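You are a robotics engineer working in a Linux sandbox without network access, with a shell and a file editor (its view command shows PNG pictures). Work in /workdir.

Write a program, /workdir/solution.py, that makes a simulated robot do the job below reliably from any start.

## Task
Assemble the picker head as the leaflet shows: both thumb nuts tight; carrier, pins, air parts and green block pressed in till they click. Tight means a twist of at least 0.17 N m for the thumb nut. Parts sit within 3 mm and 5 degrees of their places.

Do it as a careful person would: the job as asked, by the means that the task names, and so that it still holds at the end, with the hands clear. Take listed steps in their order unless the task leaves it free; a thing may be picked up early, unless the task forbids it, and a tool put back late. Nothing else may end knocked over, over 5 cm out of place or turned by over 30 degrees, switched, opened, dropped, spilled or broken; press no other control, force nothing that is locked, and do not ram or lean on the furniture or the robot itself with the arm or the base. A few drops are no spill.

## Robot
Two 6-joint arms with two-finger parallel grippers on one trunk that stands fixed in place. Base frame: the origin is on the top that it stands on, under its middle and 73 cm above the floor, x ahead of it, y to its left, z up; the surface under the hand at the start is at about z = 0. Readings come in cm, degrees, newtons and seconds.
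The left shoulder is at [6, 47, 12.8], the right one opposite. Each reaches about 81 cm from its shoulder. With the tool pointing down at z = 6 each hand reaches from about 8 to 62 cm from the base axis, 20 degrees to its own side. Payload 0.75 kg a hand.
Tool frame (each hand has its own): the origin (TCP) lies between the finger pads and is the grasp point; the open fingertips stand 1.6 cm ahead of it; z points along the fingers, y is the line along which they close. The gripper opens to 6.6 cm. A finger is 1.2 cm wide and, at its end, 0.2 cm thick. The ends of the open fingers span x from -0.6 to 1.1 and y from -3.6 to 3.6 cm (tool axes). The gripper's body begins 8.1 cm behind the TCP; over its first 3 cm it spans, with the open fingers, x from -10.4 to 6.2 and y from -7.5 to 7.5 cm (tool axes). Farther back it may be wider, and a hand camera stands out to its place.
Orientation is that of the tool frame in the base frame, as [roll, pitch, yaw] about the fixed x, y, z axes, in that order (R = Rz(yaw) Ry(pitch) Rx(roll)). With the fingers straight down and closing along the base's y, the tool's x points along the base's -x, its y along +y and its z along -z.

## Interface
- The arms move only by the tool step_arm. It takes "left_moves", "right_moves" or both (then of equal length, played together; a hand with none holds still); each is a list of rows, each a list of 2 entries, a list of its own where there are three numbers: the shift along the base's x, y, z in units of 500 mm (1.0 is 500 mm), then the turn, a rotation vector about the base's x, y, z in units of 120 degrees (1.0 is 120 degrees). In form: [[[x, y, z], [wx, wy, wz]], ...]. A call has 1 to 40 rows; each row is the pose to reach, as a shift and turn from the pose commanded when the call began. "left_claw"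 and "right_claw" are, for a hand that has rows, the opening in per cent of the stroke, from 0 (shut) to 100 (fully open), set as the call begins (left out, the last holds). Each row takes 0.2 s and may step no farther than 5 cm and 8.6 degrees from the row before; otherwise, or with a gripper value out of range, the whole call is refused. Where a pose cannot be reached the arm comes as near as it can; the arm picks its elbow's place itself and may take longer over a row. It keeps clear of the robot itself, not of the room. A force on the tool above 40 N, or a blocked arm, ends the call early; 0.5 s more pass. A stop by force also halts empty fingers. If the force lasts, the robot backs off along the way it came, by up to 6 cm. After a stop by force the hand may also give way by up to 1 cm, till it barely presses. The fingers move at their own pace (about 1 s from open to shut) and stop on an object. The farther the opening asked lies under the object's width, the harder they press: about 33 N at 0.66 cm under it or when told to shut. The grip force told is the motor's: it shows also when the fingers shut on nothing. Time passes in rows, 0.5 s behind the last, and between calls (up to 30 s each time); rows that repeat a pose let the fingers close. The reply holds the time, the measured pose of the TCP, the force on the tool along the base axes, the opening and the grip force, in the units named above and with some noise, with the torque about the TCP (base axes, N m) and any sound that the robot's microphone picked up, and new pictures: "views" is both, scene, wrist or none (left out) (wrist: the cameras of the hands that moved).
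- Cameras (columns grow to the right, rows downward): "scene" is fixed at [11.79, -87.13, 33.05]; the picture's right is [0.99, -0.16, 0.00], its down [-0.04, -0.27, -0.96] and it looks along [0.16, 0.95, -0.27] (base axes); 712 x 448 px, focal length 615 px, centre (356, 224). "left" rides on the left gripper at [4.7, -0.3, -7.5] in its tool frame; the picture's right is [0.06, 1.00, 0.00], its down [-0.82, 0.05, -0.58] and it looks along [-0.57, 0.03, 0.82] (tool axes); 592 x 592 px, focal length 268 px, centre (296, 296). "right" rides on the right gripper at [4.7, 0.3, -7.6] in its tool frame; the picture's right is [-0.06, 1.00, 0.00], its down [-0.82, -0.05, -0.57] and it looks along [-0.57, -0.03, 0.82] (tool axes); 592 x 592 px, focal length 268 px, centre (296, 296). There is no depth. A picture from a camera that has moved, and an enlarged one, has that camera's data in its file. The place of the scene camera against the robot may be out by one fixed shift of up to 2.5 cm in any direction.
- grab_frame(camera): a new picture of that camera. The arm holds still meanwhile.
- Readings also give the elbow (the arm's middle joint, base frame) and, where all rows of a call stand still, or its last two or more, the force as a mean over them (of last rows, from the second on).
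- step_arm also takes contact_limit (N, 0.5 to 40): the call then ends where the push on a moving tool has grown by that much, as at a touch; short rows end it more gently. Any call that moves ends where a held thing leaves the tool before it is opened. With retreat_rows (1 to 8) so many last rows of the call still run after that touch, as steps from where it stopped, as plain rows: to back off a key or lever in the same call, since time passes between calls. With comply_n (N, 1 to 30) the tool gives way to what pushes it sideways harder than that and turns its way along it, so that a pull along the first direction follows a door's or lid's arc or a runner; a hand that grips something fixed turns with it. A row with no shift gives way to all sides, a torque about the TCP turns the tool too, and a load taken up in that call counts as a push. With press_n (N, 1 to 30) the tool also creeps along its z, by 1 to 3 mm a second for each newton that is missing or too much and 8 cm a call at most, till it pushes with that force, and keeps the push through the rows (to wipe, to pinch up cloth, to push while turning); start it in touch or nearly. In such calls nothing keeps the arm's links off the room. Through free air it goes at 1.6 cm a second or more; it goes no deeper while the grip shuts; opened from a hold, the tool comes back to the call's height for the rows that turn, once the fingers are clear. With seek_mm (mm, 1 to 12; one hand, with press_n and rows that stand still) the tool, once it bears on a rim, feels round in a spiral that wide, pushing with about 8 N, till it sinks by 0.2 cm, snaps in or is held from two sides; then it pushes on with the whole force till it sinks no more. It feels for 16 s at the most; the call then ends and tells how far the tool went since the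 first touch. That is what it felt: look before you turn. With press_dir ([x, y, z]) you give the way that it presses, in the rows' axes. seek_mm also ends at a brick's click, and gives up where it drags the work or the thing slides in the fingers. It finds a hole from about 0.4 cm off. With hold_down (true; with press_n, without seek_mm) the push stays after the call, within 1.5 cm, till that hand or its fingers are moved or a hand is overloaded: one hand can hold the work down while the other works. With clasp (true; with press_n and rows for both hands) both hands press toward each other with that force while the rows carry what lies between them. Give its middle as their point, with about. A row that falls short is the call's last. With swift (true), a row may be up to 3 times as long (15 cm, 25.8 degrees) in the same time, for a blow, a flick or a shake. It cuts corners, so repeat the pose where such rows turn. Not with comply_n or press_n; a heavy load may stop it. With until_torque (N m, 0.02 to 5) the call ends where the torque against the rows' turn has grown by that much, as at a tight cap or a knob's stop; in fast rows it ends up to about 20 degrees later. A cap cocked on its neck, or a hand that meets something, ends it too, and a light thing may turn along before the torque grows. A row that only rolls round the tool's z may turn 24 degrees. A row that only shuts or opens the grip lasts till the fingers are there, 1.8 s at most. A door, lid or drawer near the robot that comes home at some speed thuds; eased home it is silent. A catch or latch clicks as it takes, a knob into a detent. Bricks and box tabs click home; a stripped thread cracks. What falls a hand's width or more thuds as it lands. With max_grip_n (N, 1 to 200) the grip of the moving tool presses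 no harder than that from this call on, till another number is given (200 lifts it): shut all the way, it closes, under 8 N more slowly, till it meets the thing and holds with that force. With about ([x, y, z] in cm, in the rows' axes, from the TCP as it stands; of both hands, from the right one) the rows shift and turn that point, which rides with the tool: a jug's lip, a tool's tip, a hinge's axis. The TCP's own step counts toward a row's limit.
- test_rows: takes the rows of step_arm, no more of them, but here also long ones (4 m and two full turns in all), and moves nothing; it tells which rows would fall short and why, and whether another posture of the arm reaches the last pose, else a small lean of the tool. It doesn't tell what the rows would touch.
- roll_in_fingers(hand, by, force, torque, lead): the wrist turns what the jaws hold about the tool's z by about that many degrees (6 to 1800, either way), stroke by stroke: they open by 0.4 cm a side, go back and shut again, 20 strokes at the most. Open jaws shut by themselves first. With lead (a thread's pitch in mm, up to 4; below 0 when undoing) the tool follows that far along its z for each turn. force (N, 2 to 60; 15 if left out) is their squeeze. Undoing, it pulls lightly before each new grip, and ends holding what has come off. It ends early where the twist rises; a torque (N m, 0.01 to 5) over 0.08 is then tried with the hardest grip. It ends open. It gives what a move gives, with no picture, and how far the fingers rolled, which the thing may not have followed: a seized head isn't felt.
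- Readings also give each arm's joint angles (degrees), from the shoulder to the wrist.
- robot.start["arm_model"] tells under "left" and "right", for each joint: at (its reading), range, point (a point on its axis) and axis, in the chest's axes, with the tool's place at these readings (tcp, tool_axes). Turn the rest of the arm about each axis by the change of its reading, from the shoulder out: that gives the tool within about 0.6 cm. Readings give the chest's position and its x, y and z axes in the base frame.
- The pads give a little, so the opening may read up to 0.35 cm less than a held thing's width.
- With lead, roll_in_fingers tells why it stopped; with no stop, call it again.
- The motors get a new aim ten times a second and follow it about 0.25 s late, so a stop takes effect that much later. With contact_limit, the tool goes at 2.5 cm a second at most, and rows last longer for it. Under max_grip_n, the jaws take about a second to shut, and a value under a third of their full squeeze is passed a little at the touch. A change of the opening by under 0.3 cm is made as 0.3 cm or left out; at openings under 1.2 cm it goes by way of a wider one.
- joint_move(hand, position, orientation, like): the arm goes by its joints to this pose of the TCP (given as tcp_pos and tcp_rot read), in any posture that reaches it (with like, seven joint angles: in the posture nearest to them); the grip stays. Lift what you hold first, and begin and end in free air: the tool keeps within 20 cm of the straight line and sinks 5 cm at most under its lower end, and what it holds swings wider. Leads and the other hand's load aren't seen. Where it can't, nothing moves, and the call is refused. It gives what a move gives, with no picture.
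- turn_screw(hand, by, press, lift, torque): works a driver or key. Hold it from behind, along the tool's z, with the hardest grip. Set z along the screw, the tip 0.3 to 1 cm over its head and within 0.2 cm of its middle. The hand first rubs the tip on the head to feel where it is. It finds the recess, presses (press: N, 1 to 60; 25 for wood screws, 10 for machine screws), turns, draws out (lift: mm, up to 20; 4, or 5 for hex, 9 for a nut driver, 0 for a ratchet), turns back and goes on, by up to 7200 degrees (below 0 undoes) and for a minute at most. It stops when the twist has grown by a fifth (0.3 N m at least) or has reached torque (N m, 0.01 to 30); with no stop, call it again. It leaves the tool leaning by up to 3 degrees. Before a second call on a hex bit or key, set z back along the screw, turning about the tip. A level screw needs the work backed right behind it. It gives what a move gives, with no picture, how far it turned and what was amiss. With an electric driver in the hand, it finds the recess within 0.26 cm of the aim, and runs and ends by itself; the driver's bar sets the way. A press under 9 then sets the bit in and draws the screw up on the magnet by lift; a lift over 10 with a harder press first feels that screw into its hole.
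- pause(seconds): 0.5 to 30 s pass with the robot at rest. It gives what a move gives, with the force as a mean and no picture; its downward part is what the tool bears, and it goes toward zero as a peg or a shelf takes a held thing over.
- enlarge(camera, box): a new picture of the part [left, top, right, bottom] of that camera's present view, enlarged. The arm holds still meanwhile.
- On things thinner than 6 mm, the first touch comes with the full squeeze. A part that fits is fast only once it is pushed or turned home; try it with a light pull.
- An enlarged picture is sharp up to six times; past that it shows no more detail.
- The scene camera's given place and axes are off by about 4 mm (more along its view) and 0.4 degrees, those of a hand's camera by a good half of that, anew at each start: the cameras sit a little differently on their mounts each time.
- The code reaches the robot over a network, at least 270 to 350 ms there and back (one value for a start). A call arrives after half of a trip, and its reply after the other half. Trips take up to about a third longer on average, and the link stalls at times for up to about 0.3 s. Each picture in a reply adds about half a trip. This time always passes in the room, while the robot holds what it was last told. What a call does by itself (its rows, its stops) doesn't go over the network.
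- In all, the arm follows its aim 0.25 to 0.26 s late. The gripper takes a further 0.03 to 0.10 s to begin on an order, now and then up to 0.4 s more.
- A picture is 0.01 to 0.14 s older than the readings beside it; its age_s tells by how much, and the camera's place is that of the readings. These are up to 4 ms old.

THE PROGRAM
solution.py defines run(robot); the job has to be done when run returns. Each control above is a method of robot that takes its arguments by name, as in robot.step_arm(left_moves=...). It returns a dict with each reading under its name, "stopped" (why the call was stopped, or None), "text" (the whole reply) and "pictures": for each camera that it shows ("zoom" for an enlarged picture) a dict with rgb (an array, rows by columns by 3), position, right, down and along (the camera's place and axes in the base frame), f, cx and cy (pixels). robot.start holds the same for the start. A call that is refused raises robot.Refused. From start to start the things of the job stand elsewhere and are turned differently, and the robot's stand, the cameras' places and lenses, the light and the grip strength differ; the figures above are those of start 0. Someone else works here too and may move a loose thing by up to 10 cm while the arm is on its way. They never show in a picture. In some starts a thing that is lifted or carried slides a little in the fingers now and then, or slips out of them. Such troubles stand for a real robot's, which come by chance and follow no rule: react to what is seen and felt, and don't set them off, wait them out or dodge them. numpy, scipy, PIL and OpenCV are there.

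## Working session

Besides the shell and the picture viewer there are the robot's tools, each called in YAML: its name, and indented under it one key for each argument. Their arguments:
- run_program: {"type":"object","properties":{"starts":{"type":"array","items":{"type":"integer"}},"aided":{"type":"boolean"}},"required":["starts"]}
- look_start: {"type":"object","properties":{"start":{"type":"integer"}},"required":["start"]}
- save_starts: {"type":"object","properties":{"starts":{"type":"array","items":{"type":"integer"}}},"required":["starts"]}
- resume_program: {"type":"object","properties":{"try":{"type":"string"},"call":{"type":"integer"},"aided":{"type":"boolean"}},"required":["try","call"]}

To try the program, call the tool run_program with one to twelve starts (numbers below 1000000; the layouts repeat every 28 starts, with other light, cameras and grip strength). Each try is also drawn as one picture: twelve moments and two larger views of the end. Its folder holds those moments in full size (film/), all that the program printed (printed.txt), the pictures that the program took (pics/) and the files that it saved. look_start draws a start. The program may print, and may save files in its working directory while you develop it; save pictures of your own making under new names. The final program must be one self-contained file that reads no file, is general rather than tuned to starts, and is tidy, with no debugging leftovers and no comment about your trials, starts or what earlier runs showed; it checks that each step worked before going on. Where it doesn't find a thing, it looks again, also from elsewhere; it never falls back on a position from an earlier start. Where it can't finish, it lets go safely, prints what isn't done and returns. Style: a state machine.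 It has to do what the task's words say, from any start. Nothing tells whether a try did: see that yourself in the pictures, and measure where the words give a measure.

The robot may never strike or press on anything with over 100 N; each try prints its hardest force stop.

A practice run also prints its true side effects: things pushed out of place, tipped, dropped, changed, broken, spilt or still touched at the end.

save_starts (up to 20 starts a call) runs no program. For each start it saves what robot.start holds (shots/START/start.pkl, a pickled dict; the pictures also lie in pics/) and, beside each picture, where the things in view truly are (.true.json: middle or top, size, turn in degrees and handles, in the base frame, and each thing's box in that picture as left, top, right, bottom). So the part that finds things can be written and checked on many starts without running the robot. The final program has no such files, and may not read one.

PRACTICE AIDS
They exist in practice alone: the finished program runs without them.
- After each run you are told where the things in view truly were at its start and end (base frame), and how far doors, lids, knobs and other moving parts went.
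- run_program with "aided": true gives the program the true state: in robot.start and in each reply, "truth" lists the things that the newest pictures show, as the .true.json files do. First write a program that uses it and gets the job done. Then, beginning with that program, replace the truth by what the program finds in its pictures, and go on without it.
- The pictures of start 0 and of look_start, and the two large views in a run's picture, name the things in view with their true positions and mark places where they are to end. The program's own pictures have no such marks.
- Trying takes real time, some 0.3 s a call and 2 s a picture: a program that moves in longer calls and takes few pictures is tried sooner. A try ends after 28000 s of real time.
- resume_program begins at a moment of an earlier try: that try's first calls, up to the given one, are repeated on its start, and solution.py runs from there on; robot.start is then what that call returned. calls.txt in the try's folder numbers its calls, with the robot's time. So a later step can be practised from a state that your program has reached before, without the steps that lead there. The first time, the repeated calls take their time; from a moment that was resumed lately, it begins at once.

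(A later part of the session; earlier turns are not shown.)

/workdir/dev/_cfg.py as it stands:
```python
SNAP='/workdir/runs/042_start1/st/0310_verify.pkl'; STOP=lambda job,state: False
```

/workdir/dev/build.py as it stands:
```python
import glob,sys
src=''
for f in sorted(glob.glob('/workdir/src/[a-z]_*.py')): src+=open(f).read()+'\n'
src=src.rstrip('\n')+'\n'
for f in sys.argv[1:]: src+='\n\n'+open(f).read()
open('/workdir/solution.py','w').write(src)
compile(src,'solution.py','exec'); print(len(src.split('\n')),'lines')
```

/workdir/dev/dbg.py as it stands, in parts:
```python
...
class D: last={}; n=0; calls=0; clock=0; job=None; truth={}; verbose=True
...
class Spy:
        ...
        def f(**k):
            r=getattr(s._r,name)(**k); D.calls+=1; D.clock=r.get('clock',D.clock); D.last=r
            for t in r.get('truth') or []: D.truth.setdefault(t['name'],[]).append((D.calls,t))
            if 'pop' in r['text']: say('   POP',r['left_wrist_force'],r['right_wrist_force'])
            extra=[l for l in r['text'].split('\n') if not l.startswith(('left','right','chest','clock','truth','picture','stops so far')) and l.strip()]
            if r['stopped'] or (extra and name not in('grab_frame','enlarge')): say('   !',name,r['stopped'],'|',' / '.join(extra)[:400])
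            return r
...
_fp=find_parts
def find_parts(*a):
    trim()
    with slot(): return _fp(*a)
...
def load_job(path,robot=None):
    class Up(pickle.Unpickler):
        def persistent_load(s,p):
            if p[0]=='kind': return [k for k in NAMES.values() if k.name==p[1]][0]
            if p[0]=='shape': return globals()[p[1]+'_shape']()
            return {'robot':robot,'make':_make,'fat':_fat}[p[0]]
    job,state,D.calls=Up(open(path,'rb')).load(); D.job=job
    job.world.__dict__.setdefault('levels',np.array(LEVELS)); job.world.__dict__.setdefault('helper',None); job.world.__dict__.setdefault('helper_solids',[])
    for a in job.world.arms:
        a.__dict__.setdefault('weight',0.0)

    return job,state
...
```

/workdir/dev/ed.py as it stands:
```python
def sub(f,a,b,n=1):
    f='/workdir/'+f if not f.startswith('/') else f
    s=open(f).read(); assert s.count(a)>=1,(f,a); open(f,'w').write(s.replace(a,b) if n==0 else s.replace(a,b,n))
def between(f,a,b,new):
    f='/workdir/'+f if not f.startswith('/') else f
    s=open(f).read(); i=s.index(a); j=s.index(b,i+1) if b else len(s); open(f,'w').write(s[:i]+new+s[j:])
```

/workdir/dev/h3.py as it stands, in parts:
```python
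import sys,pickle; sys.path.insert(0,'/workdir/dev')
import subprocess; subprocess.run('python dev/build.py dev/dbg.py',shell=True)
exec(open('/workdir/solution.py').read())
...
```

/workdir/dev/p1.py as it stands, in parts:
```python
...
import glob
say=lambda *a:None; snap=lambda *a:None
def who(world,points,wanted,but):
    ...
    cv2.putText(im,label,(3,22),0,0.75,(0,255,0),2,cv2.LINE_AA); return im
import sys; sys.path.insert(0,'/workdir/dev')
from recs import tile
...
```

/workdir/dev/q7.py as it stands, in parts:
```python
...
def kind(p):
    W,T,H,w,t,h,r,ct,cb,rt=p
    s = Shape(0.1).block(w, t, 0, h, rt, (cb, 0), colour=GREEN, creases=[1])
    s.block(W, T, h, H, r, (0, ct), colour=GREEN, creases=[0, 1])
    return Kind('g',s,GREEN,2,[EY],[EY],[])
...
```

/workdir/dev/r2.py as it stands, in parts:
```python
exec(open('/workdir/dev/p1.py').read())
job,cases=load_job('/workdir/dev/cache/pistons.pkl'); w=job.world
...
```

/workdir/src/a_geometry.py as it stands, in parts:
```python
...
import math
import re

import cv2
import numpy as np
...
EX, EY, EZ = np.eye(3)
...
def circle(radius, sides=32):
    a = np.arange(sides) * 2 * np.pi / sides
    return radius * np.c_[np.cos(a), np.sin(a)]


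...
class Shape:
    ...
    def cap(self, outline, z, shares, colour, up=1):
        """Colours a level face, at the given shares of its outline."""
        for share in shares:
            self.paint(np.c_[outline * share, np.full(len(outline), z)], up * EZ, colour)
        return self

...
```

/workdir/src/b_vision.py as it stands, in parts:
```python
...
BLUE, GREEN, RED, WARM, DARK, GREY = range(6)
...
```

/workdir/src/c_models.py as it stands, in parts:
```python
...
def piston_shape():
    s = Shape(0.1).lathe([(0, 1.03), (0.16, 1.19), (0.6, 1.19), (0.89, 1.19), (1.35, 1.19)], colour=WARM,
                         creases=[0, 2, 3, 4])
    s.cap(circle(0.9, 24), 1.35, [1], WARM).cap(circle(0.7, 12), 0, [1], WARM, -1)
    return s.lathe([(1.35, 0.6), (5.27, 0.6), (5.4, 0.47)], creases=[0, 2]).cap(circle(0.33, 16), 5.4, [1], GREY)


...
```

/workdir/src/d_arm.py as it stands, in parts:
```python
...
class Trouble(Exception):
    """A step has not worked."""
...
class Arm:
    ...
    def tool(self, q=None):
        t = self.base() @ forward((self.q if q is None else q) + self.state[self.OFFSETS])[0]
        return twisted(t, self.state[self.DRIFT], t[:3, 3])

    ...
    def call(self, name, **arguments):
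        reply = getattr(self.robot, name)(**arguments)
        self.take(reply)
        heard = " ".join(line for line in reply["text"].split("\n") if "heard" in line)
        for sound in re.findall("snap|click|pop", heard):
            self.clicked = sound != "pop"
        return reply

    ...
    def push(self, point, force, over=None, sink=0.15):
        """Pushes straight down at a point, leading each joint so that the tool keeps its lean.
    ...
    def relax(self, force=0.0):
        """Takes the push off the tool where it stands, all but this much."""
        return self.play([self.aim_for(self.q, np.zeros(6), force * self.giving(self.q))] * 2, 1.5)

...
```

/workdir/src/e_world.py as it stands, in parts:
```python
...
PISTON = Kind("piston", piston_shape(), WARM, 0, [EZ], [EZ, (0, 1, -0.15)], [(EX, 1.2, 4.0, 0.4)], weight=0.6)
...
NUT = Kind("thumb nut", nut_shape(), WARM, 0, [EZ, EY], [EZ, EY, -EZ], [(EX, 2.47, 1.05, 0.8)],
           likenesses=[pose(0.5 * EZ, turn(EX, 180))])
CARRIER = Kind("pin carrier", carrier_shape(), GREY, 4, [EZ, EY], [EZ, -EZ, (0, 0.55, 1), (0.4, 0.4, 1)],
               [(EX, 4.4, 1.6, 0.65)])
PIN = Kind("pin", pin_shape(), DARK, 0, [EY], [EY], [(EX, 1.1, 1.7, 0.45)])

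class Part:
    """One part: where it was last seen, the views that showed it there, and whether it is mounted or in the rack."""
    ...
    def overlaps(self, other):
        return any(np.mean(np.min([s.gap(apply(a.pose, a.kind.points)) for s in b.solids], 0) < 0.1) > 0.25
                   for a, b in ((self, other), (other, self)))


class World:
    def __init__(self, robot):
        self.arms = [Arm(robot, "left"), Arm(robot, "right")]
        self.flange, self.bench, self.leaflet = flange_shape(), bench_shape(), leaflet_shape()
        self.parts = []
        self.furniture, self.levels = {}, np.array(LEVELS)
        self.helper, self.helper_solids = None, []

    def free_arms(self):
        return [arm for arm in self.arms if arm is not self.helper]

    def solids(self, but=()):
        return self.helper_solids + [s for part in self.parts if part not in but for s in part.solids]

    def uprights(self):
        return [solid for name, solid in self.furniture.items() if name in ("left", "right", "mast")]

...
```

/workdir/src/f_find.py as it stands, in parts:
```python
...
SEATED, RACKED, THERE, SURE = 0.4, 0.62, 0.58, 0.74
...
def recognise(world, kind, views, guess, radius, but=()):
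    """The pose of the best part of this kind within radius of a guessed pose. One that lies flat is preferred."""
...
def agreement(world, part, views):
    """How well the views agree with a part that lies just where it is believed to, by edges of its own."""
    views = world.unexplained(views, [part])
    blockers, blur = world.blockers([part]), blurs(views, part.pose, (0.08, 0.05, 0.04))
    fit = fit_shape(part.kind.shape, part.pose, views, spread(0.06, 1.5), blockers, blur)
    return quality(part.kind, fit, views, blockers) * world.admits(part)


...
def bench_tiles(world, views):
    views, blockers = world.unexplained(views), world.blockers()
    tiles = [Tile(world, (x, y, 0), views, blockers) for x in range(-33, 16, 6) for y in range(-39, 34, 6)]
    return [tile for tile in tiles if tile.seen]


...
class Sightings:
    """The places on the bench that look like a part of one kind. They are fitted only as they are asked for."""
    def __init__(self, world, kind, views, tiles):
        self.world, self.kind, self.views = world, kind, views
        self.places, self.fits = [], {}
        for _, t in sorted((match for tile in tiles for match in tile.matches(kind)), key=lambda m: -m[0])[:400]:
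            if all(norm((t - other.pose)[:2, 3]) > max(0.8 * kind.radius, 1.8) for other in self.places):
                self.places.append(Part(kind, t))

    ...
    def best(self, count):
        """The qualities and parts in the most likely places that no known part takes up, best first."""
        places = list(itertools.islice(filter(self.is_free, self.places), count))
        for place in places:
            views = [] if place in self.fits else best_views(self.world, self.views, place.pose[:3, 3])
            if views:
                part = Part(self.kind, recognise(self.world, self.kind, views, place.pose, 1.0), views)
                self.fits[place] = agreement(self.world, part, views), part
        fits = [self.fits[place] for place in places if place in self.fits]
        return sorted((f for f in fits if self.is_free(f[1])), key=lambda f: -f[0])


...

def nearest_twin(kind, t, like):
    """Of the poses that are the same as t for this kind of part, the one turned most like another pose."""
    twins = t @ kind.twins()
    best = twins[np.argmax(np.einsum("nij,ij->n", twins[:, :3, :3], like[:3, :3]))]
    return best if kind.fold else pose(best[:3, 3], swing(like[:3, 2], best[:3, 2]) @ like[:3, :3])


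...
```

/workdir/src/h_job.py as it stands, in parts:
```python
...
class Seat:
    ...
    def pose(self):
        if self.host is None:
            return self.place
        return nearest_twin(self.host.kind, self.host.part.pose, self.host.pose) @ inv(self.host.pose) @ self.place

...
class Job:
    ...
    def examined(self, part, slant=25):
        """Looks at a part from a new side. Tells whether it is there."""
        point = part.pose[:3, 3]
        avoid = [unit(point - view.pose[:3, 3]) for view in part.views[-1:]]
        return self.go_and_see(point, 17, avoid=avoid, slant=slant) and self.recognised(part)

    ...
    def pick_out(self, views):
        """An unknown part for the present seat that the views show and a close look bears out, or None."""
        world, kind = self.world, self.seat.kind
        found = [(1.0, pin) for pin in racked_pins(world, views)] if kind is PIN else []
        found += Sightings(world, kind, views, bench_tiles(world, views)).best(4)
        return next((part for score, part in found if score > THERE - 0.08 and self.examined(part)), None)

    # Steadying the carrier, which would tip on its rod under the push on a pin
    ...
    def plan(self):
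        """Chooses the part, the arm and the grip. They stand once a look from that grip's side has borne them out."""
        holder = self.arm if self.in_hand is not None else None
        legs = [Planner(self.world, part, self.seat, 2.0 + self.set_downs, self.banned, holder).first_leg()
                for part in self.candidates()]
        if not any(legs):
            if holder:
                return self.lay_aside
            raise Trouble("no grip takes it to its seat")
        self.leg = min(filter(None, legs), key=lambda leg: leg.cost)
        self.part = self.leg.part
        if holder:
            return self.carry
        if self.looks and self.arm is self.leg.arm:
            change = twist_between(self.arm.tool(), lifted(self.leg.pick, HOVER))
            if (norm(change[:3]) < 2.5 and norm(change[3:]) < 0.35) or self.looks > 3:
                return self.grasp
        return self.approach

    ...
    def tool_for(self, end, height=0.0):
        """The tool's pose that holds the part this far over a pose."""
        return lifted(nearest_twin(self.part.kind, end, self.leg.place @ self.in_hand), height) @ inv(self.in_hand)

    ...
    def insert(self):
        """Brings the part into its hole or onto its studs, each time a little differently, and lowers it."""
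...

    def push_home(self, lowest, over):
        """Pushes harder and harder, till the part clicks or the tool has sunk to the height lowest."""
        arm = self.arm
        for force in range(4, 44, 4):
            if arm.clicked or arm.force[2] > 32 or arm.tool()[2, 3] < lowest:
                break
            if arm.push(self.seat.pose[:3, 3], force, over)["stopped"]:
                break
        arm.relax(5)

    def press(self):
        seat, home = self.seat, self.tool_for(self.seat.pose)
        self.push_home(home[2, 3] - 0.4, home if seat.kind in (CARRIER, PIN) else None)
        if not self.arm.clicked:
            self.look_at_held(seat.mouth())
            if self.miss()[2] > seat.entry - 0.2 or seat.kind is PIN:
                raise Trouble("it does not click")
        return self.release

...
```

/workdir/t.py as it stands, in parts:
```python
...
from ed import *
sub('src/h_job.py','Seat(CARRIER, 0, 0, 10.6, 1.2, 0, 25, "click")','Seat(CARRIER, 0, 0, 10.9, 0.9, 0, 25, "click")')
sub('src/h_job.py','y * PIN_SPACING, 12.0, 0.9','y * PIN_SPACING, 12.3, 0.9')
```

```bash
cd /workdir && cat > /tmp/e.py <<'E'
import sys; sys.path.insert(0,'/workdir/dev')
from ed import *
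sub('src/c_models.py','.cap(circle(0.33, 16), 5.4, [1], GREY)','.cap(circle(0.33, 8), 5.4, [1], GREY)')
sub('src/a_geometry.py','import re\n','import re\nimport time\n')
sub('src/e_world.py','''        self.helper, self.helper_solids = None, []

''','''        self.helper, self.helper_solids = None, []
        self.checked_in = time.process_time()

    def check_in(self):
        """Calls the robot now and then during long reckoning, so that the link to it does not lapse."""
        if time.process_time() > self.checked_in + 60:
            self.arms[0].call("pause", seconds=0.5)
            self.checked_in = time.process_time()

''')
sub('src/e_world.py','DARK, 0, [EY], [EY], [(EX, 1.1, 1.7, 0.45)])','DARK, 0, [EY], [EY, EZ], [(EX, 1.1, 1.7, 0.45)])')
sub('src/f_find.py','''        self.places, self.fits = [], {}
''','''        self.places, self.fits = [], {}
        world.check_in()
''')
sub('src/f_find.py','''            if views:
                part = Part(self.kind, recognise''','''            if views:
                self.world.check_in()
                part = Part(self.kind, recognise''')
between('src/f_find.py','def find_parts(','def nearest_twin','''def merit(score, part):
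    """Ranks fits of different kinds. Of two that fit about as well, the taller one explains more of what is seen."""
    return score + 0.02 * part.kind.height


def find_parts(world, kinds, views):
    """Adds a part for each of the listed kinds to the world, the clearest first. Gives those that are in doubt."""
    tiles, kinds, doubtful = bench_tiles(world, views), list(kinds), []
    sightings = {kind: Sightings(world, kind, views, tiles) for kind in dict.fromkeys(kinds)}
    while True:
        found = [f for kind in dict.fromkeys(kinds) for f in sightings[kind].best(2 + kinds.count(kind))
                 if f[0] > THERE - 0.1]
        if not found:
            return doubtful
        score, part = max(found, key=lambda f: merit(*f))
        kinds.remove(part.kind)
        world.parts.append(part)
        if score < SURE:
            doubtful.append(part)


def is_mistaken(world, part, kinds):
    """Whether one of these other kinds explains the part's views better."""
    rivals = [Part(kind, recognise(world, kind, part.views, part.pose, 1.5)) for kind in kinds]
    return max([part] + rivals, key=lambda each: merit(agreement(world, each, part.views), each)) is not part


''')
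sub('src/h_job.py','''        return next((part for score, part in found if score > THERE - 0.08 and self.examined(part)), None)
''','''        alike = {seat.kind for seat in self.seats if seat.kind.hue == kind.hue and not seat.part} - {kind}
        return next((part for score, part in found if score > THERE - 0.08 and self.examined(part)
                     and (part.racked or not is_mistaken(world, part, alike))), None)
''')
between('src/h_job.py','        if not any(legs):\n','        self.part = self.leg.part','''        leg = min(filter(None, legs), key=lambda leg: leg.cost, default=None)
        if holder and (leg is None or leg.cost > 12 + self.set_downs or self.failures > 3 * (self.set_downs + 1)):
            return self.lay_aside
        if leg is None:
            raise Trouble("no grip takes it to its seat")
''')
sub('src/h_job.py','        self.part = self.leg.part\n','        self.leg, self.part = leg, leg.part\n')
between('src/h_job.py','    def push_home(','        if not self.arm.clicked:\n            self.look_at_held','''    def push_home(self, lowest, over, rim=np.inf):
        """Pushes harder and harder, till the part clicks or the tool has sunk to the height lowest.

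        Above the height rim the part has not entered its hole, and is pushed only lightly.
        """
        arm = self.arm
        for force in range(4, 44, 4):
            height = arm.tool()[2, 3]
            if arm.clicked or height < lowest or arm.force[2] > (13 if height > rim else 32):
                break
            if arm.push(self.seat.pose[:3, 3], force, over)["stopped"]:
                break
        arm.relax(5)

    def press(self):
        seat, home = self.seat, self.tool_for(self.seat.pose)
        if seat.kind in (CARRIER, PIN):
            self.push_home(home[2, 3] - 0.4, home, home[2, 3] + seat.entry - 0.15)
        else:
            self.push_home(home[2, 3] - 0.4, None)
''')
sub('dev/p1.py',"say=lambda *a:None;","World.check_in=lambda s:None\nsay=lambda *a:None;")
sub('dev/dbg.py',"    for a in job.world.arms:\n        a.__dict__.setdefault","    job.world.checked_in=time.process_time()\n    for a in job.world.arms:\n        a.__dict__.setdefault")
E
python /tmp/e.py && python dev/build.py dev/dbg.py && grep -n "def plan" -A24 src/h_job.py && grep -h " leg " runs/04[456]_*/log.txt | grep -o "cost [0-9.]*" | awk '{print int($2)}' | sort -n | uniq -c | tr '\n' ';'
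cat > /tmp/r4.py <<'E'
exec(open('/workdir/dev/p1.py').read())
job,cases=load_job('/workdir/dev/cache/pistons.pkl'); w=job.world
for run,c,t,e,parts,v in cases:
    w.parts=[Part(k,p) for k,p in parts]
    part=Part(PISTON,t,[v]); a=agreement(w,part,[v])
    if a>0.5:
        n=Part(NUT,recognise(w,NUT,[v],t,1.5))
        print(run,c,'BAD' if e>.35 else 'ok ','agree %.2f nut %.2f'%(a,agreement(w,n,[v])),'mistaken',merit(a,part)<merit(agreement(w,n,[v]),n))
E
python -u /tmp/r4.py
```

```text
2818 lines
282:    def plan(self):
283-        """Chooses the part, the arm and the grip. They stand once a look from that grip's side has borne them out."""
284-        holder = self.arm if self.in_hand is not None else None
285-        legs = [Planner(self.world, part, self.seat, 2.0 + self.set_downs, self.banned, holder).first_leg()
286-                for part in self.candidates()]
287-        leg = min(filter(None, legs), key=lambda leg: leg.cost, default=None)
288-        if holder and (leg is None or leg.cost > 12 + self.set_downs or self.failures > 3 * (self.set_downs + 1)):
289-            return self.lay_aside
290-        if leg is None:
291-            raise Trouble("no grip takes it to its seat")
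292-        self.leg, self.part = leg, leg.part
293-        if holder:
294-            return self.carry
295-        if self.looks and self.arm is self.leg.arm:
296-            change = twist_between(self.arm.tool(), lifted(self.leg.pick, HOVER))
297-            if (norm(change[:3]) < 2.5 and norm(change[3:]) < 0.35) or self.looks > 3:
298-                return self.grasp
299-        return self.approach
300-
301-    def approach(self):
302-        """Hovers over the part and looks at it closely."""
303-        self.travel(self.leg.arm, lifted(self.leg.pick, HOVER))
304-        self.looks += 1
305-        return self.plan if self.recognised(self.part) else self.failed("it is not where it was", self.search)
306-
    678 0;    164 1;    252 2;     72 3;     90 4;     34 5;     16 6;     14 7;     22 8;      4 9;      5 10;      1 11;      3 12;     10 13;      1 14;      3 15;      3 16;      1 17;      1 18;      1 19;      1 20;      1 21;      1 22;      1 24;      1 27;      1 29;      1 32;      1 35;      1 37;      1 39;      1 41;      1 44;045_start11 63 ok  agree 0.72 nut 0.50 mistaken False
045_start11 312 ok  agree 0.79 nut 0.51 mistaken False
045_start12 68 ok  agree 0.76 nut 0.48 mistaken False
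045_start12 394 ok  agree 0.76 nut 0.48 mistaken False
045_start13 490 ok  agree 0.87 nut 0.61 mistaken False
045_start14 67 ok  agree 0.78 nut 0.50 mistaken False
045_start14 381 ok  agree 0.80 nut 0.47 mistaken False
045_start15 318 ok  agree 0.79 nut 0.39 mistaken False
045_start16 64 ok  agree 0.81 nut 0.51 mistaken False
045_start16 396 ok  agree 0.63 nut 0.40 mistaken False
045_start17 373 ok  agree 0.75 nut 0.44 mistaken False
045_start3 310 ok  agree 0.88 nut 0.45 mistaken False
045_start7 357 ok  agree 0.80 nut 0.47 mistaken False
045_start9 61 ok  agree 0.77 nut 0.49 mistaken False
045_start9 367 ok  agree 0.77 nut 0.50 mistaken False
046_start29 70 ok  agree 0.78 nut 0.46 mistaken False
046_start29 342 ok  agree 0.82 nut 0.50 mistaken False
046_start30 70 ok  agree 0.71 nut 0.49 mistaken False
046_start30 73 ok  agree 0.75 nut 0.44 mistaken False
046_start30 342 ok  agree 0.71 nut 0.42 mistaken False
046_start30 377 ok  agree 0.71 nut 0.46 mistaken False
046_start30 380 BAD agree 0.51 nut 0.81 mistaken True
046_start30 383 ok  agree 0.72 nut 0.48 mistaken False
046_start30 387 BAD agree 0.52 nut 0.83 mistaken True
046_start30 403 BAD agree 0.56 nut 0.79 mistaken True
046_start30 406 BAD agree 0.68 nut 0.89 mistaken True
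046_start30 409 BAD agree 0.56 nut 0.82 mistaken True
046_start30 412 BAD agree 0.61 nut 0.74 mistaken True
046_start30 420 BAD agree 0.63 nut 0.88 mistaken True
046_start30 423 BAD agree 0.63 nut 0.80 mistaken True
046_start30 436 BAD agree 0.54 nut 0.84 mistaken True
046_start30 447 BAD agree 0.67 nut 0.87 mistaken True
046_start30 612 ok  agree 0.68 nut 0.43 mistaken False
046_start30 615 ok  agree 0.71 nut 0.44 mistaken False
046_start32 67 ok  agree 0.75 nut 0.49 mistaken False
046_start32 348 ok  agree 0.73 nut 0.49 mistaken False
046_start33 365 ok  agree 0.77 nut 0.53 mistaken False
046_start34 65 ok  agree 0.76 nut 0.47 mistaken False
046_start34 369 ok  agree 0.79 nut 0.48 mistaken False
046_start36 291 ok  agree 0.89 nut 0.62 mistaken False
046_start41 348 ok  agree 0.86 nut 0.58 mistaken False
046_start44 66 ok  agree 0.85 nut 0.56 mistaken False
046_start44 331 ok  agree 0.63 nut 0.47 mistaken False
```

```bash
cd /workdir && cat > /tmp/e.py <<'E'
import sys; sys.path.insert(0,'/workdir/dev')
from ed import *
sub('src/f_find.py','''    return max([part] + rivals, key=lambda each: merit(agreement(world, each, part.views), each)) is not part
''','''    rivals = [part] + [rival for rival in rivals if rival.overlaps(part)]
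    return max(rivals, key=lambda each: merit(agreement(world, each, part.views), each)) is not part
''')
E
python /tmp/e.py; cat dev/go.sh; ls runs/046_start30/st | tail -22 | tr '\n' ' '; sed -n '/^10[2-9][0-9] /p' runs/046_start30/log.txt | grep -v "localise" | cut -c1-200 | head -70
```

```text
#!/bin/bash
# usage: go.sh snapshot stop-expression [extra file]
cd /workdir; f=$(ls runs/$1); echo "SNAP='/workdir/$f'; STOP=lambda job,state: $2" > dev/_cfg.py
python dev/build.py dev/dbg.py dev/_cfg.py dev/x5.py $3
0837_insert.pkl 1001_verify.pkl 1003_choose.pkl 1006_grasp.pkl 1019_insert.pkl 1031_verify.pkl 1033_choose.pkl 1046_grasp.pkl 1059_insert.pkl 1077_recover.pkl 1084_recover.pkl 1090_recover.pkl 1096_recover.pkl 1102_recover.pkl 1108_recover.pkl 1114_recover.pkl 1120_recover.pkl 1126_recover.pkl 1132_recover.pkl 1138_recover.pkl 1144_recover.pkl 1156_finish.pkl 1020 2712s    slide r [ 0.01 -0.45 14.6 ] err [-0.01  0.03  0.14 -0.02 -0.16 -0.1 ] F [-5. -6. -5.] TRUE-est [ 0.    0.07 -0.04] tilt 0 yaw 0.0
1021 2714s    slide r [ 0.01 -0.45 13.75] err [ 0.06  0.05  0.27  0.28 -0.29 -0.13] F [7. 9. 6.] TRUE-est [ 0.03  0.04 -0.03] tilt 0 yaw 0.0
1021 2714s PRESS pin carrier 
1022 2716s    push 4 miss [-0.    0.03  0.61  0.17 -0.19  0.07] F [5. 6. 3.] TRUE-est [ 0.    0.07 -0.01] tilt 0 yaw 0.0
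1023 2717s    push 8 miss [ 0.01  0.    0.61  0.17 -0.19  0.08] F [4. 5. 5.] TRUE-est [ 0.09  0.1  -0.11] tilt 0 yaw 0.0
1024 2719s    push 12 miss [-0.03 -0.08  0.52 -0.03 -0.08  0.09] F [2. 3. 8.] TRUE-est [ 0.03  0.08 -0.02] tilt 0 yaw 0.0
1025 2720s    push 16 miss [-0.03 -0.07  0.44 -0.03 -0.18  0.08] F [-5. -6.  7.] TRUE-est [ 0.03  0.07 -0.04] tilt 0 yaw 0.0
1026 2722s    push 20 miss [-0.02 -0.07  0.41 -0.03 -0.18  0.09] F [-0. -1. 15.] TRUE-est [ 0.02  0.07 -0.11] tilt 0 yaw 0.0
1027 2724s    ! step_arm None | heard: snap
1027 2724s    push 24 miss [ 0.01 -0.06  0.01 -0.12  0.01  0.03] F [ 9. 11. 23.] TRUE-est [ 0.09  0.06 -0.11] tilt 0 yaw 0.0
1028 2725s RELEASE pin carrier 
1030 2728s    grip 5.15 -> 5.15 0.0
1031 2730s    slide r [ 0.07 -0.55 18.91] err [-0.    0.03 -0.23 -0.31  0.25 -0.18] F [-4. -6. -6.] 
1031 2730s VERIFY pin carrier 
1033 2730s   seated 0.88 miss [ 0.01 -0.02 -0.   -0.02  0.44 -0.08] TRUE-est [ 0.1  0.  -0.1] tilt 0 yaw 0.0 cpu 0.4
1033 2730s CHOOSE pin carrier 09:44
1033 2730s STEADY pin 
1036 2746s    grip 6.20 -> 6.26 0.1
1038 2746s     host 0.87 [ 0.04  0.04 -0.02 -0.1   0.24  0.  ] TRUE-est [ 0.1 -0.  -0.1] tilt 0 yaw 0.0
1039 2750s    slide l [ 0.04  4.45 12.72] err [-0.01  0.06 -0.04 -0.02  0.04  0.16] F [ 0.  0. -1.] 
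1040 2752s    slide l [ 0.04  1.97 12.37] err [-0.03  0.08  0.01  0.02 -0.17  0.1 ] F [-2.  1. -0.] 
1041 2754s    grip 0.00 -> 4.35 32.5
1043 2754s     host 0.85 [-0.    0.    0.01 -0.26 -0.35  0.03] TRUE-est [ 0.  -0.  -0.1] tilt 0 yaw 0.0
1043 2754s PLAN pin 
1043 2754s   leg pin right cost 0.6 final 1 pick [  6.01 -16.98   4.19] z[ 0.13  0.22 -0.97] x[-0.48 -0.84 -0.26] open 2.6 place [ 1.24  1.29 15.29] z[ 0.14  0.22 -0.97] x[-0.48 -0.84 -0.26] cpu 0.0
1043 2754s   leg pin right cost 0.5 final 1 pick [  6.01 -19.98   4.19] z[ 0.13  0.22 -0.97] x[-0.48 -0.84 -0.26] open 2.6 place [ 1.24  1.29 15.29] z[ 0.14  0.22 -0.97] x[-0.48 -0.84 -0.26] cpu 0.0
1043 2754s   leg pin right cost 0.5 final 1 pick [  6.01 -22.98   4.19] z[ 0.13  0.22 -0.97] x[-0.48 -0.84 -0.26] open 2.6 place [ 1.24  1.29 15.29] z[ 0.14  0.22 -0.97] x[-0.48 -0.84 -0.26] cpu 0.0
1043 2754s   leg pin right cost 0.5 final 1 pick [  6.01 -25.99   4.19] z[ 0.18  0.18 -0.97] x[-0.68 -0.68 -0.26] open 2.6 place [ 1.24  1.29 15.29] z[ 0.14  0.22 -0.97] x[-0.48 -0.84 -0.26] cpu 0.0
1043 2754s APPROACH pin 
1046 2759s     agree pin 0.87
1046 2759s PLAN pin 
1046 2759s   leg pin right cost 0.4 final 1 pick [  6.01 -22.98   4.19] z[ 0.13  0.22 -0.97] x[-0.48 -0.84 -0.26] open 2.6 place [ 1.24  1.29 15.29] z[ 0.14  0.22 -0.97] x[-0.48 -0.84 -0.26] cpu 0.0
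1046 2759s GRASP pin 
1047 2762s    grip 2.60 -> 2.54 0.0
1048 2764s    slide r [  6.01 -22.98   6.19] err [-0.02  0.03 -0.02  0.1   0.11  0.22] F [ 0.  0. -2.] 
1049 2766s    slide r [  6.01 -22.98   4.89] err [ 0.02 -0.02 -0.01 -0.11  0.06 -0.04] F [7. 3. 0.] 
1050 2768s    slide r [  6.01 -22.98   4.19] err [-0.16 -0.06 -0.03 -0.16  0.34  0.15] F [-3. -0. -2.] 
1051 2770s    slide r [  6.01 -22.98   4.19] err [ 0.11 -0.    0.09  0.01 -0.34  0.04] F [ 2. -0. -1.] 
1052 2772s    grip 0.00 -> 0.96 33.6
1053 2774s    slide r [  6.08 -22.93   7.26] err [ 0.05 -0.02 -0.05 -0.11  0.08 -0.2 ] F [5. 4. 1.] TRUE-est [ 0.02  0.04 -0.05] tilt 1 yaw -88.0
1053 2774s CARRY pin 
1056 2778s   held 0.81 change [-0.   -0.01  0.    1.84 -0.37  7.42] cpu 0.4
1056 2778s     host 0.87 [-0.03 -0.01  0.01 -0.26 -0.33 -0.06] TRUE-est [ 0.   0.1 -0. ] tilt 0 yaw 0.0
1056 2778s      miss [-0.1   0.06  3.67  0.38  0.33  0.  ] TRUE-est [ 0.09  0.09 -0.11] tilt 1 yaw -88.0
1056 2778s ALIGN pin 
1057 2782s    slide r [ 1.25  1.35 17.08] err [ 0.02 -0.03  0.03  0.03 -0.07  0.01] F [-6. -8. -6.] TRUE-est [ 0.07  0.08 -0.16] tilt 1 yaw -88.0
1059 2782s   held 0.82 change [-0.02 -0.01  0.05  0.89 -0.02  2.89] cpu 0.4
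1059 2782s     host 0.88 [-0.03 -0.01  0.02 -0.27 -0.33 -0.15] TRUE-est [ 0.   0.1 -0. ] tilt 0 yaw 0.0
1059 2782s      miss [ 0.04 -0.04  1.69 -0.01 -0.24  0.  ] TRUE-est [ 0.06  0.1  -0.14] tilt 1 yaw -88.0
1059 2782s INSERT pin 
1060 2786s    slide r [ 1.23  1.32 16.68] err [ 0.09  0.04  0.21  0.25 -0.41 -0.05] F [11. 13.  5.] TRUE-est [-0.01  0.11 -0.09] tilt 1 yaw -88.0
1061 2788s    slide r [ 1.23  1.32 16.68] err [-0.13 -0.04 -0.25 -0.21  0.56 -0.03] F [ -9. -10.  -6.] TRUE-est [ 0.03  0.1  -0.13] tilt 0 yaw -88.0
1062 2790s    slide r [ 1.23  1.32 16.68] err [ 0.12  0.05  0.12  0.27 -0.19 -0.1 ] F [ 3.  4. -1.] TRUE-est [ 0.08  0.1  -0.1 ] tilt 1 yaw -88.0
1063 2792s    slide r [ 1.23  1.32 16.68] err [-0.02 -0.12 -0.16 -0.37  0.1  -0.14] F [ -8. -10.  -6.] TRUE-est [ 0.01  0.07 -0.12] tilt 1 yaw -88.0
1064 2794s    slide r [ 1.23  1.32 16.68] err [ 0.01  0.09 -0.01  0.26  0.16 -0.13] F [-3. -3. -4.] TRUE-est [-0.01  0.06 -0.07] tilt 1 yaw -88.0
1065 2796s    slide r [ 1.23  1.32 15.83] err [ 0.07  0.09  0.43  0.7  -0.46 -0.09] F [16. 21.  7.] TRUE-est [ 0.02  0.06 -0.06] tilt 3 yaw -88.0
1065 2796s PRESS pin 
1066 2798s    push 4 miss [-0.08 -0.15  0.99 -0.03 -0.12  0.  ] F [-4. -5. -4.] TRUE-est [ 0.08  0.11 -0.14] tilt 4 yaw -88.0
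1067 2799s    push 8 miss [-0.08 -0.11  1.01  0.1  -0.09  0.  ] F [-10. -12.  -6.] TRUE-est [ 0.08  0.06 -0.06] tilt 4 yaw -88.0
1068 2800s    push 12 miss [-0.1  -0.18  0.89 -0.15  0.07 -0.  ] F [ -8. -11.  -2.] TRUE-est [-0.    0.13 -0.14] tilt 4 yaw -88.0
1069 2802s    push 16 miss [-0.05 -0.14  0.88 -0.12 -0.06 -0.  ] F [ 1.  1. 10.] TRUE-est [ 0.05  0.1  -0.13] tilt 4 yaw -88.0
1070 2804s    push 20 miss [-0.02 -0.11  0.85  0.02 -0.03  0.  ] F [ 5.  7. 18.] TRUE-est [ 0.02  0.06 -0.11] tilt 4 yaw -88.0
1071 2805s    push 24 miss [ 0.02 -0.06  0.79  0.19 -0.14  0.  ] F [ 8. 11. 23.] TRUE-est [ 0.08  0.11 -0.04] tilt 6 yaw -87.0
1072 2807s    push 28 miss [-0.   -0.05  0.62  0.14 -0.22  0.  ] F [ 9. 12. 24.] TRUE-est [0.1  0.1  0.13] tilt 8 yaw -87.0
1073 2809s    push 32 miss [-0.02 -0.09  0.17 -0.2  -0.01 -0.  ] F [ 5.  7. 24.] TRUE-est [0.12 0.25 0.58] tilt 10 yaw -87.0
1074 2810s    ! step_arm stopped in row 4 (right hand): the force on the tool passed its limit at 40 N (the readings are from after the stop); the commanded pose is now the measured one | stopped in r
1074 2810s    push 36 miss [ 0.07 -0.04 -0.4  -0.23  0.12 -0.  ] F [10. 13. 32.] TRUE-est [0.32 0.5  0.95] tilt 22 yaw -85.0
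1077 2812s   held 0.87 change [-0.78 -0.01 -0.99 -5.2  23.34 -8.77] cpu 0.4
1077 2812s     host 0.89 [ 0.01 -0.07  0.02 -0.31 -0.21 -0.17] TRUE-est [-0.   0.1 -0.1] tilt 1 yaw 0.0
1077 2812s      miss [  0.22   0.39   1.   -20.18  12.48  -0.14] TRUE-est [ 0.02  0.11 -0.24] tilt 22 yaw -85.0
```

```bash
cd /workdir && cat dev/x5.py && bash dev/go.sh 046_start30/st/1059_insert.pkl "False"
```

```text
import sys
def run(robot):
    job,state=resume(robot,SNAP)
    fresh=leaflet_seats()
    for a,b in zip(job.seats,fresh):
        p=a.part; a.__dict__.update(b.__dict__); a.part=p; a.host=b.host and job.seats[fresh.index(b.host)]
    D.last=robot.start; D.stop=STOP
    try: job.run(state)
    except Halt: pass
    say('END',stack())
2834 lines
```

resume_program:
  try: "046_start30"
  call: 1059
  aided: true

```text
start 30: the program ran to its end; ended at 2975 s after 117 calls; force stops 0; side effects: none; picture: runs/047_start30/film.png
truly, at the start (base frame, cm): insulating plate middle [42.8, 20.5, 2.0], turned -90.0 degrees; cylinder block middle [11.3, 8.9, 2.3], turned -65.0 degrees; return spring middle [12.8, -4.2, 1.1], turned 127.0 degrees; brass piston middle [28.9, 15.3, 3.5], turned -16.0 degrees; end plate middle [34.4, 20.5, 2.0], turned -90.0 degrees; code reader middle [41.8, -31.4, 3.4], turned 83.0 degrees; thumb nut middle [28.5, 8.2, 1.6], turned 60.0 degrees; thumb nut middle [29.7, -14.0, 1.6], turned 159.0 degrees; pin carrier middle [21.2, -14.6, 2.0], turned 16.0 degrees; gripper pin middle [43.5, -18.0, 3.6], turned -90.0 degrees; gripper pin middle [43.5, -21.0, 3.6], turned -90.0 degrees; gripper pin middle [43.5, -24.0, 3.6], turned -90.0 degrees; gripper pin middle [43.5, -27.0, 3.6], turned -90.0 degrees; air fitting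 middle [46.5, -27.8, 1.5], turned -176.0 degrees; air silencer middle [26.0, -25.5, 1.5], turned 88.0 degrees; terminal block middle [47.3, -15.0, 1.5], turned 0.0 degrees
truly, at the end (base frame, cm): insulating plate middle [37.5, -0.9, 3.0], turned 90.0 degrees; cylinder block middle [37.6, -1.0, 5.7], turned -90.0 degrees; brass piston middle [37.5, -0.9, 9.1], turned -69.0 degrees; end plate middle [37.6, -1.0, 8.4], turned 90.0 degrees; code reader middle [40.1, 7.3, 4.0], turned 90.0 degrees; thumb nut middle [37.5, -5.5, 9.6], turned 15.0 degrees; thumb nut middle [37.5, 3.5, 9.6], turned 144.0 degrees; pin carrier middle [37.5, -0.9, 12.0], turned 0.0 degrees; gripper pin middle [36.3, 0.3, 14.6], turned -137.0 degrees; gripper pin middle [38.8, -2.2, 14.5], turned 17.0 degrees; gripper pin middle [38.8, 0.3, 14.6], turned -88.0 degrees; gripper pin middle [36.3, -2.2, 14.5], turned -135.0 degrees; air fitting middle [33.9, 6.9, 3.5], turned 93.0 degrees; air silencer middle [33.9, -8.7, 3.5], turned 45.0 degrees; terminal block middle [40.1, -9.2, 3.3], turned -90.0 degrees; yellow towel middle [29.5, -47.5, 2.7], its own corners [[21.9, -40.5, 0.7], [30.3, -49.8, 0.3], [35.8, -59.4, 0.3], [24.0, -43.6, 2.7]], 21% lying open
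The picker head is assembled.
```

```bash
cd /workdir && grep -v "localise\|host" runs/047_start30/log.txt | cut -c1-170 | head -60
```

```text
1059    0s INSERT pin 
1060 2786s    slide r [ 1.23  1.32 16.68] err [ 0.06 -0.02  0.08  0.08 -0.3  -0.04] F [2. 3. 0.] TRUE-est [ 0.03  0.07 -0.16] tilt 1 yaw -88.0
1061 2788s    slide r [ 1.23  1.32 15.83] err [ 0.07  0.05  0.28  0.38 -0.38 -0.03] F [ 8. 10.  7.] TRUE-est [ 0.02  0.1  -0.11] tilt 1 yaw -88.0
1061 2788s PRESS pin 
1062 2789s    push 4 miss [ 0.05  0.03  0.66  0.3  -0.33  0.  ] F [6. 9. 2.] TRUE-est [ 0.04  0.12 -0.11] tilt 0 yaw -88.0
1063 2791s    push 8 miss [ 0.02 -0.03  0.66  0.32 -0.11  0.  ] F [0. 0. 0.] TRUE-est [-0.03  0.08 -0.11] tilt 0 yaw -88.0
1064 2792s    push 12 miss [ 0.01 -0.04  0.66  0.23 -0.06  0.  ] F [ 8. 11. 10.] TRUE-est [-0.02  0.09 -0.11] tilt 0 yaw -88.0
1065 2794s    push 16 miss [-0.01 -0.02  0.52  0.18 -0.14  0.  ] F [ 7. 10. 12.] TRUE-est [ 0.    0.07 -0.07] tilt 0 yaw -88.0
1066 2795s    push 20 miss [-0.01 -0.03  0.39  0.13 -0.23  0.  ] F [ 8. 10. 16.] TRUE-est [ 0.    0.08 -0.14] tilt 0 yaw -88.0
1067 2797s    ! step_arm None | heard: snap
1067 2797s    push 24 miss [ 0.01 -0.04 -0.04 -0.24  0.12 -0.  ] F [ 2.  5. 16.] TRUE-est [-0.02  0.1  -0.11] tilt 0 yaw -88.0
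1068 2798s RELEASE pin 
1070 2801s    grip 1.76 -> 1.76 0.1
1071 2804s    slide r [ 1.19  1.27 20.79] err [-0.01 -0.03  0.27  0.04 -0.1   0.1 ] F [-7. -9. -6.] 
1071 2804s VERIFY pin 
1073 2804s   seated 0.90 miss [ 0.02 -0.05 -0.    0.61  0.45  0.  ] TRUE-est [ 0.1  0.1 -0.2] tilt 0 yaw -88.0 cpu 0.1
1073 2804s CHOOSE pin 10:50
1073 2804s STEADY pin 
1075 2804s PLAN pin 
1075 2804s   leg pin right cost 0.5 final 1 pick [  6.01 -16.98   4.19] z[ 0.07  0.25 -0.97] x[-0.25 -0.93 -0.26] open 2.6 place [-1.31  1.31 15.25] z[ 0.23  0.13 -0.97] 
1075 2804s   leg pin right cost 0.5 final 1 pick [  6.   -19.98   4.19] z[ 0.    0.26 -0.97] x[ 0.   -0.97 -0.26] open 2.6 place [-1.31  1.31 15.25] z[ 0.23  0.13 -0.97] 
1075 2804s   leg pin right cost 0.5 final 1 pick [  6.   -25.98   4.19] z[ 0.    0.26 -0.97] x[ 0.   -0.97 -0.26] open 2.6 place [-1.31  1.31 15.25] z[ 0.23  0.13 -0.97] 
1075 2804s APPROACH pin 
1078 2810s     agree pin 0.89
1078 2810s PLAN pin 
1078 2810s   leg pin right cost 0.3 final 1 pick [  6.01 -16.98   4.19] z[ 0.07  0.25 -0.97] x[-0.25 -0.93 -0.26] open 2.6 place [-1.31  1.31 15.25] z[ 0.23  0.13 -0.97] 
1078 2810s GRASP pin 
1079 2812s    grip 2.60 -> 2.56 0.1
1080 2815s    slide r [  6.01 -16.98   6.19] err [ 0.08 -0.05 -0.12 -0.11  0.    0.05] F [-2. -1. -3.] 
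1081 2817s    slide r [  6.01 -16.98   4.89] err [ 0.1   0.   -0.   -0.01 -0.11  0.02] F [-1. -1. -1.] 
1082 2819s    slide r [  6.01 -16.98   4.19] err [ 0.07 -0.04 -0.02 -0.02 -0.19  0.04] F [ 1.  2. -2.] 
1083 2820s    grip 0.00 -> 0.96 32.3
1084 2823s    slide r [  6.06 -17.03   7.14] err [ 0.07  0.    0.15  0.12 -0.11 -0.02] F [4. 3. 0.] TRUE-est [-0.04  0.01  0.05] tilt 1 yaw -90.0
1084 2823s CARRY pin 
1087 2828s   held 0.81 change [-0.   -0.   -0.04 -0.9  -0.43 -2.55] cpu 0.2
1087 2828s      miss [-0.25  0.13  3.45  0.08 -0.31  0.  ] TRUE-est [ 0.03  0.05 -0.06] tilt 0 yaw -137.0
1087 2828s ALIGN pin 
1088 2832s    slide r [-1.29  1.22 16.89] err [-0.04 -0.06  0.03 -0.07 -0.05  0.05] F [-2. -4. -5.] TRUE-est [ 0.02  0.04 -0.12] tilt 0 yaw -137.0
1090 2832s   held 0.78 change [-0.01 -0.01  0.02 -0.99  0.21 -3.73] cpu 0.2
1090 2832s      miss [-0.03 -0.06  1.69 -0.19  0.04  0.  ] TRUE-est [ 0.01  0.06 -0.1 ] tilt 0 yaw -137.0
1090 2832s INSERT pin 
1091 2835s    slide r [-1.31  1.21 16.47] err [-0.03 -0.07 -0.   -0.28 -0.    0.17] F [ -9. -13.  -8.] TRUE-est [ 0.01  0.07 -0.15] tilt 0 yaw -137.0
1092 2837s    slide r [-1.31  1.21 15.62] err [ 0.03  0.03  0.36  0.23 -0.31 -0.07] F [12. 21.  6.] TRUE-est [ 0.05  0.07 -0.06] tilt 1 yaw -137.0
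1092 2837s PRESS pin 
1093 2839s    push 4 miss [-0.01  0.01  0.76  0.27 -0.17 -0.  ] F [-3. -5. -2.] TRUE-est [ 0.09  0.09 -0.08] tilt 0 yaw -137.0
1094 2840s    push 8 miss [-0.03 -0.05  0.87  0.09 -0.04 -0.  ] F [ -9. -14.  -5.] TRUE-est [ 0.02  0.05 -0.09] tilt 0 yaw -137.0
1095 2842s    push 12 miss [-0.05 -0.03  0.74 -0.09  0.09  0.  ] F [ -9. -15.  -2.] TRUE-est [ 0.04  0.02 -0.15] tilt 0 yaw -137.0
1096 2844s    push 16 miss [-0.02 -0.03  0.48 -0.09  0.09  0.  ] F [ 4.  8. 12.] TRUE-est [ 0.01  0.02 -0.09] tilt 0 yaw -137.0
1097 2845s    ! step_arm None | heard: snap
1097 2845s    push 20 miss [-0.01 -0.02  0.   -0.06  0.23 -0.  ] F [ 2.  3. 14.] TRUE-est [-0.    0.02 -0.12] tilt 0 yaw -137.0
1098 2847s RELEASE pin 
1100 2849s    grip 1.76 -> 1.76 0.1
1101 2852s    slide r [-1.33  1.2  20.72] err [ 0.05  0.02 -0.18 -0.2   0.05 -0.18] F [-1. -2. -3.] 
1101 2852s VERIFY pin 
1103 2852s   seated 0.89 miss [-0.02 -0.01 -0.02  0.04 -0.37  0.  ] TRUE-est [-0.  -0.  -0.1] tilt 0 yaw -137.0 cpu 0.1
1103 2852s CHOOSE pin 10:52
1103 2852s STEADY pin 
1105 2852s PLAN pin 
1105 2852s   leg pin right cost 0.4 final 1 pick [  6.02 -20.01   4.19] z[ 0.22 -0.13 -0.97] x[-0.84  0.48 -0.26] open 2.6 place [ 1.19 -1.2  15.25] z[ 0.07  0.25 -0.97] 
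1105 2852s   leg pin right cost 0.5 final 1 pick [  6.01 -26.01   4.19] z[ 0.18 -0.18 -0.97] x[-0.68  0.68 -0.26] open 2.6 place [ 1.19 -1.2  15.25] z[ 0.07  0.25 -0.97] 
```

```bash
cd /workdir && cat > dev/x_off.py <<'E'
_nudge=nudge
D.forced=0
def nudge(attempt):
    if attempt==0 and D.forced<2 and D.job.blocks==0:
        D.forced+=1
        return np.array([0.1,0.3,0]) if D.forced==1 else np.array([-0.35,-0.05,0])
    return _nudge(attempt)
E
bash dev/go.sh 046_start30/st/1059_insert.pkl "state=='choose' and sum(s.part is not None for s in job.seats)>=14" dev/x_off.py
```

```text
2843 lines
```

resume_program:
  try: "046_start30"
  call: 1059
  aided: true

```text
start 30: the program ran to its end; ended at 2858 s after 46 calls; force stops 0; side effects: head hub is still touched; picture: runs/048_start30/film.png
truly, at the start (base frame, cm): insulating plate middle [42.8, 20.5, 2.0], turned -90.0 degrees; cylinder block middle [11.3, 8.9, 2.3], turned -65.0 degrees; return spring middle [12.8, -4.2, 1.1], turned 127.0 degrees; brass piston middle [28.9, 15.3, 3.5], turned -16.0 degrees; end plate middle [34.4, 20.5, 2.0], turned -90.0 degrees; code reader middle [41.8, -31.4, 3.4], turned 83.0 degrees; thumb nut middle [28.5, 8.2, 1.6], turned 60.0 degrees; thumb nut middle [29.7, -14.0, 1.6], turned 159.0 degrees; pin carrier middle [21.2, -14.6, 2.0], turned 16.0 degrees; gripper pin middle [43.5, -18.0, 3.6], turned -90.0 degrees; gripper pin middle [43.5, -21.0, 3.6], turned -90.0 degrees; gripper pin middle [43.5, -24.0, 3.6], turned -90.0 degrees; gripper pin middle [43.5, -27.0, 3.6], turned -90.0 degrees; air fitting middle [46.5, -27.8, 1.5], turned -176.0 degrees; air silencer middle [26.0, -25.5, 1.5], turned 88.0 degrees; terminal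 block middle [47.3, -15.0, 1.5], turned 0.0 degrees
truly, at the end (base frame, cm): insulating plate middle [37.5, -0.9, 3.0], turned 90.0 degrees; cylinder block middle [37.6, -1.0, 5.7], turned -90.0 degrees; brass piston middle [37.5, -1.0, 9.1], turned -68.0 degrees; end plate middle [37.6, -1.0, 8.4], turned 90.0 degrees; code reader middle [40.1, 7.3, 4.0], turned 90.0 degrees; thumb nut middle [37.5, -5.5, 9.6], turned 15.0 degrees; thumb nut middle [37.5, 3.5, 9.6], turned 144.0 degrees; pin carrier middle [37.5, -1.0, 12.1], turned 0.0 degrees; gripper pin middle [36.2, 0.2, 14.6], turned -135.0 degrees; gripper pin middle [43.5, -21.0, 3.6], turned -90.0 degrees; gripper pin middle [38.7, 0.2, 14.6], turned -88.0 degrees; gripper pin middle [43.5, -27.0, 3.6], turned -90.0 degrees; air fitting middle [33.9, 6.9, 3.5], turned 93.0 degrees; air silencer middle [33.9, -8.7, 3.5], turned 45.0 degrees; terminal block middle [40.1, -9.2, 3.3], turned -90.0 degrees; head flange middle [37.5, -1.0, 5.5], turned -90.0 degrees
```

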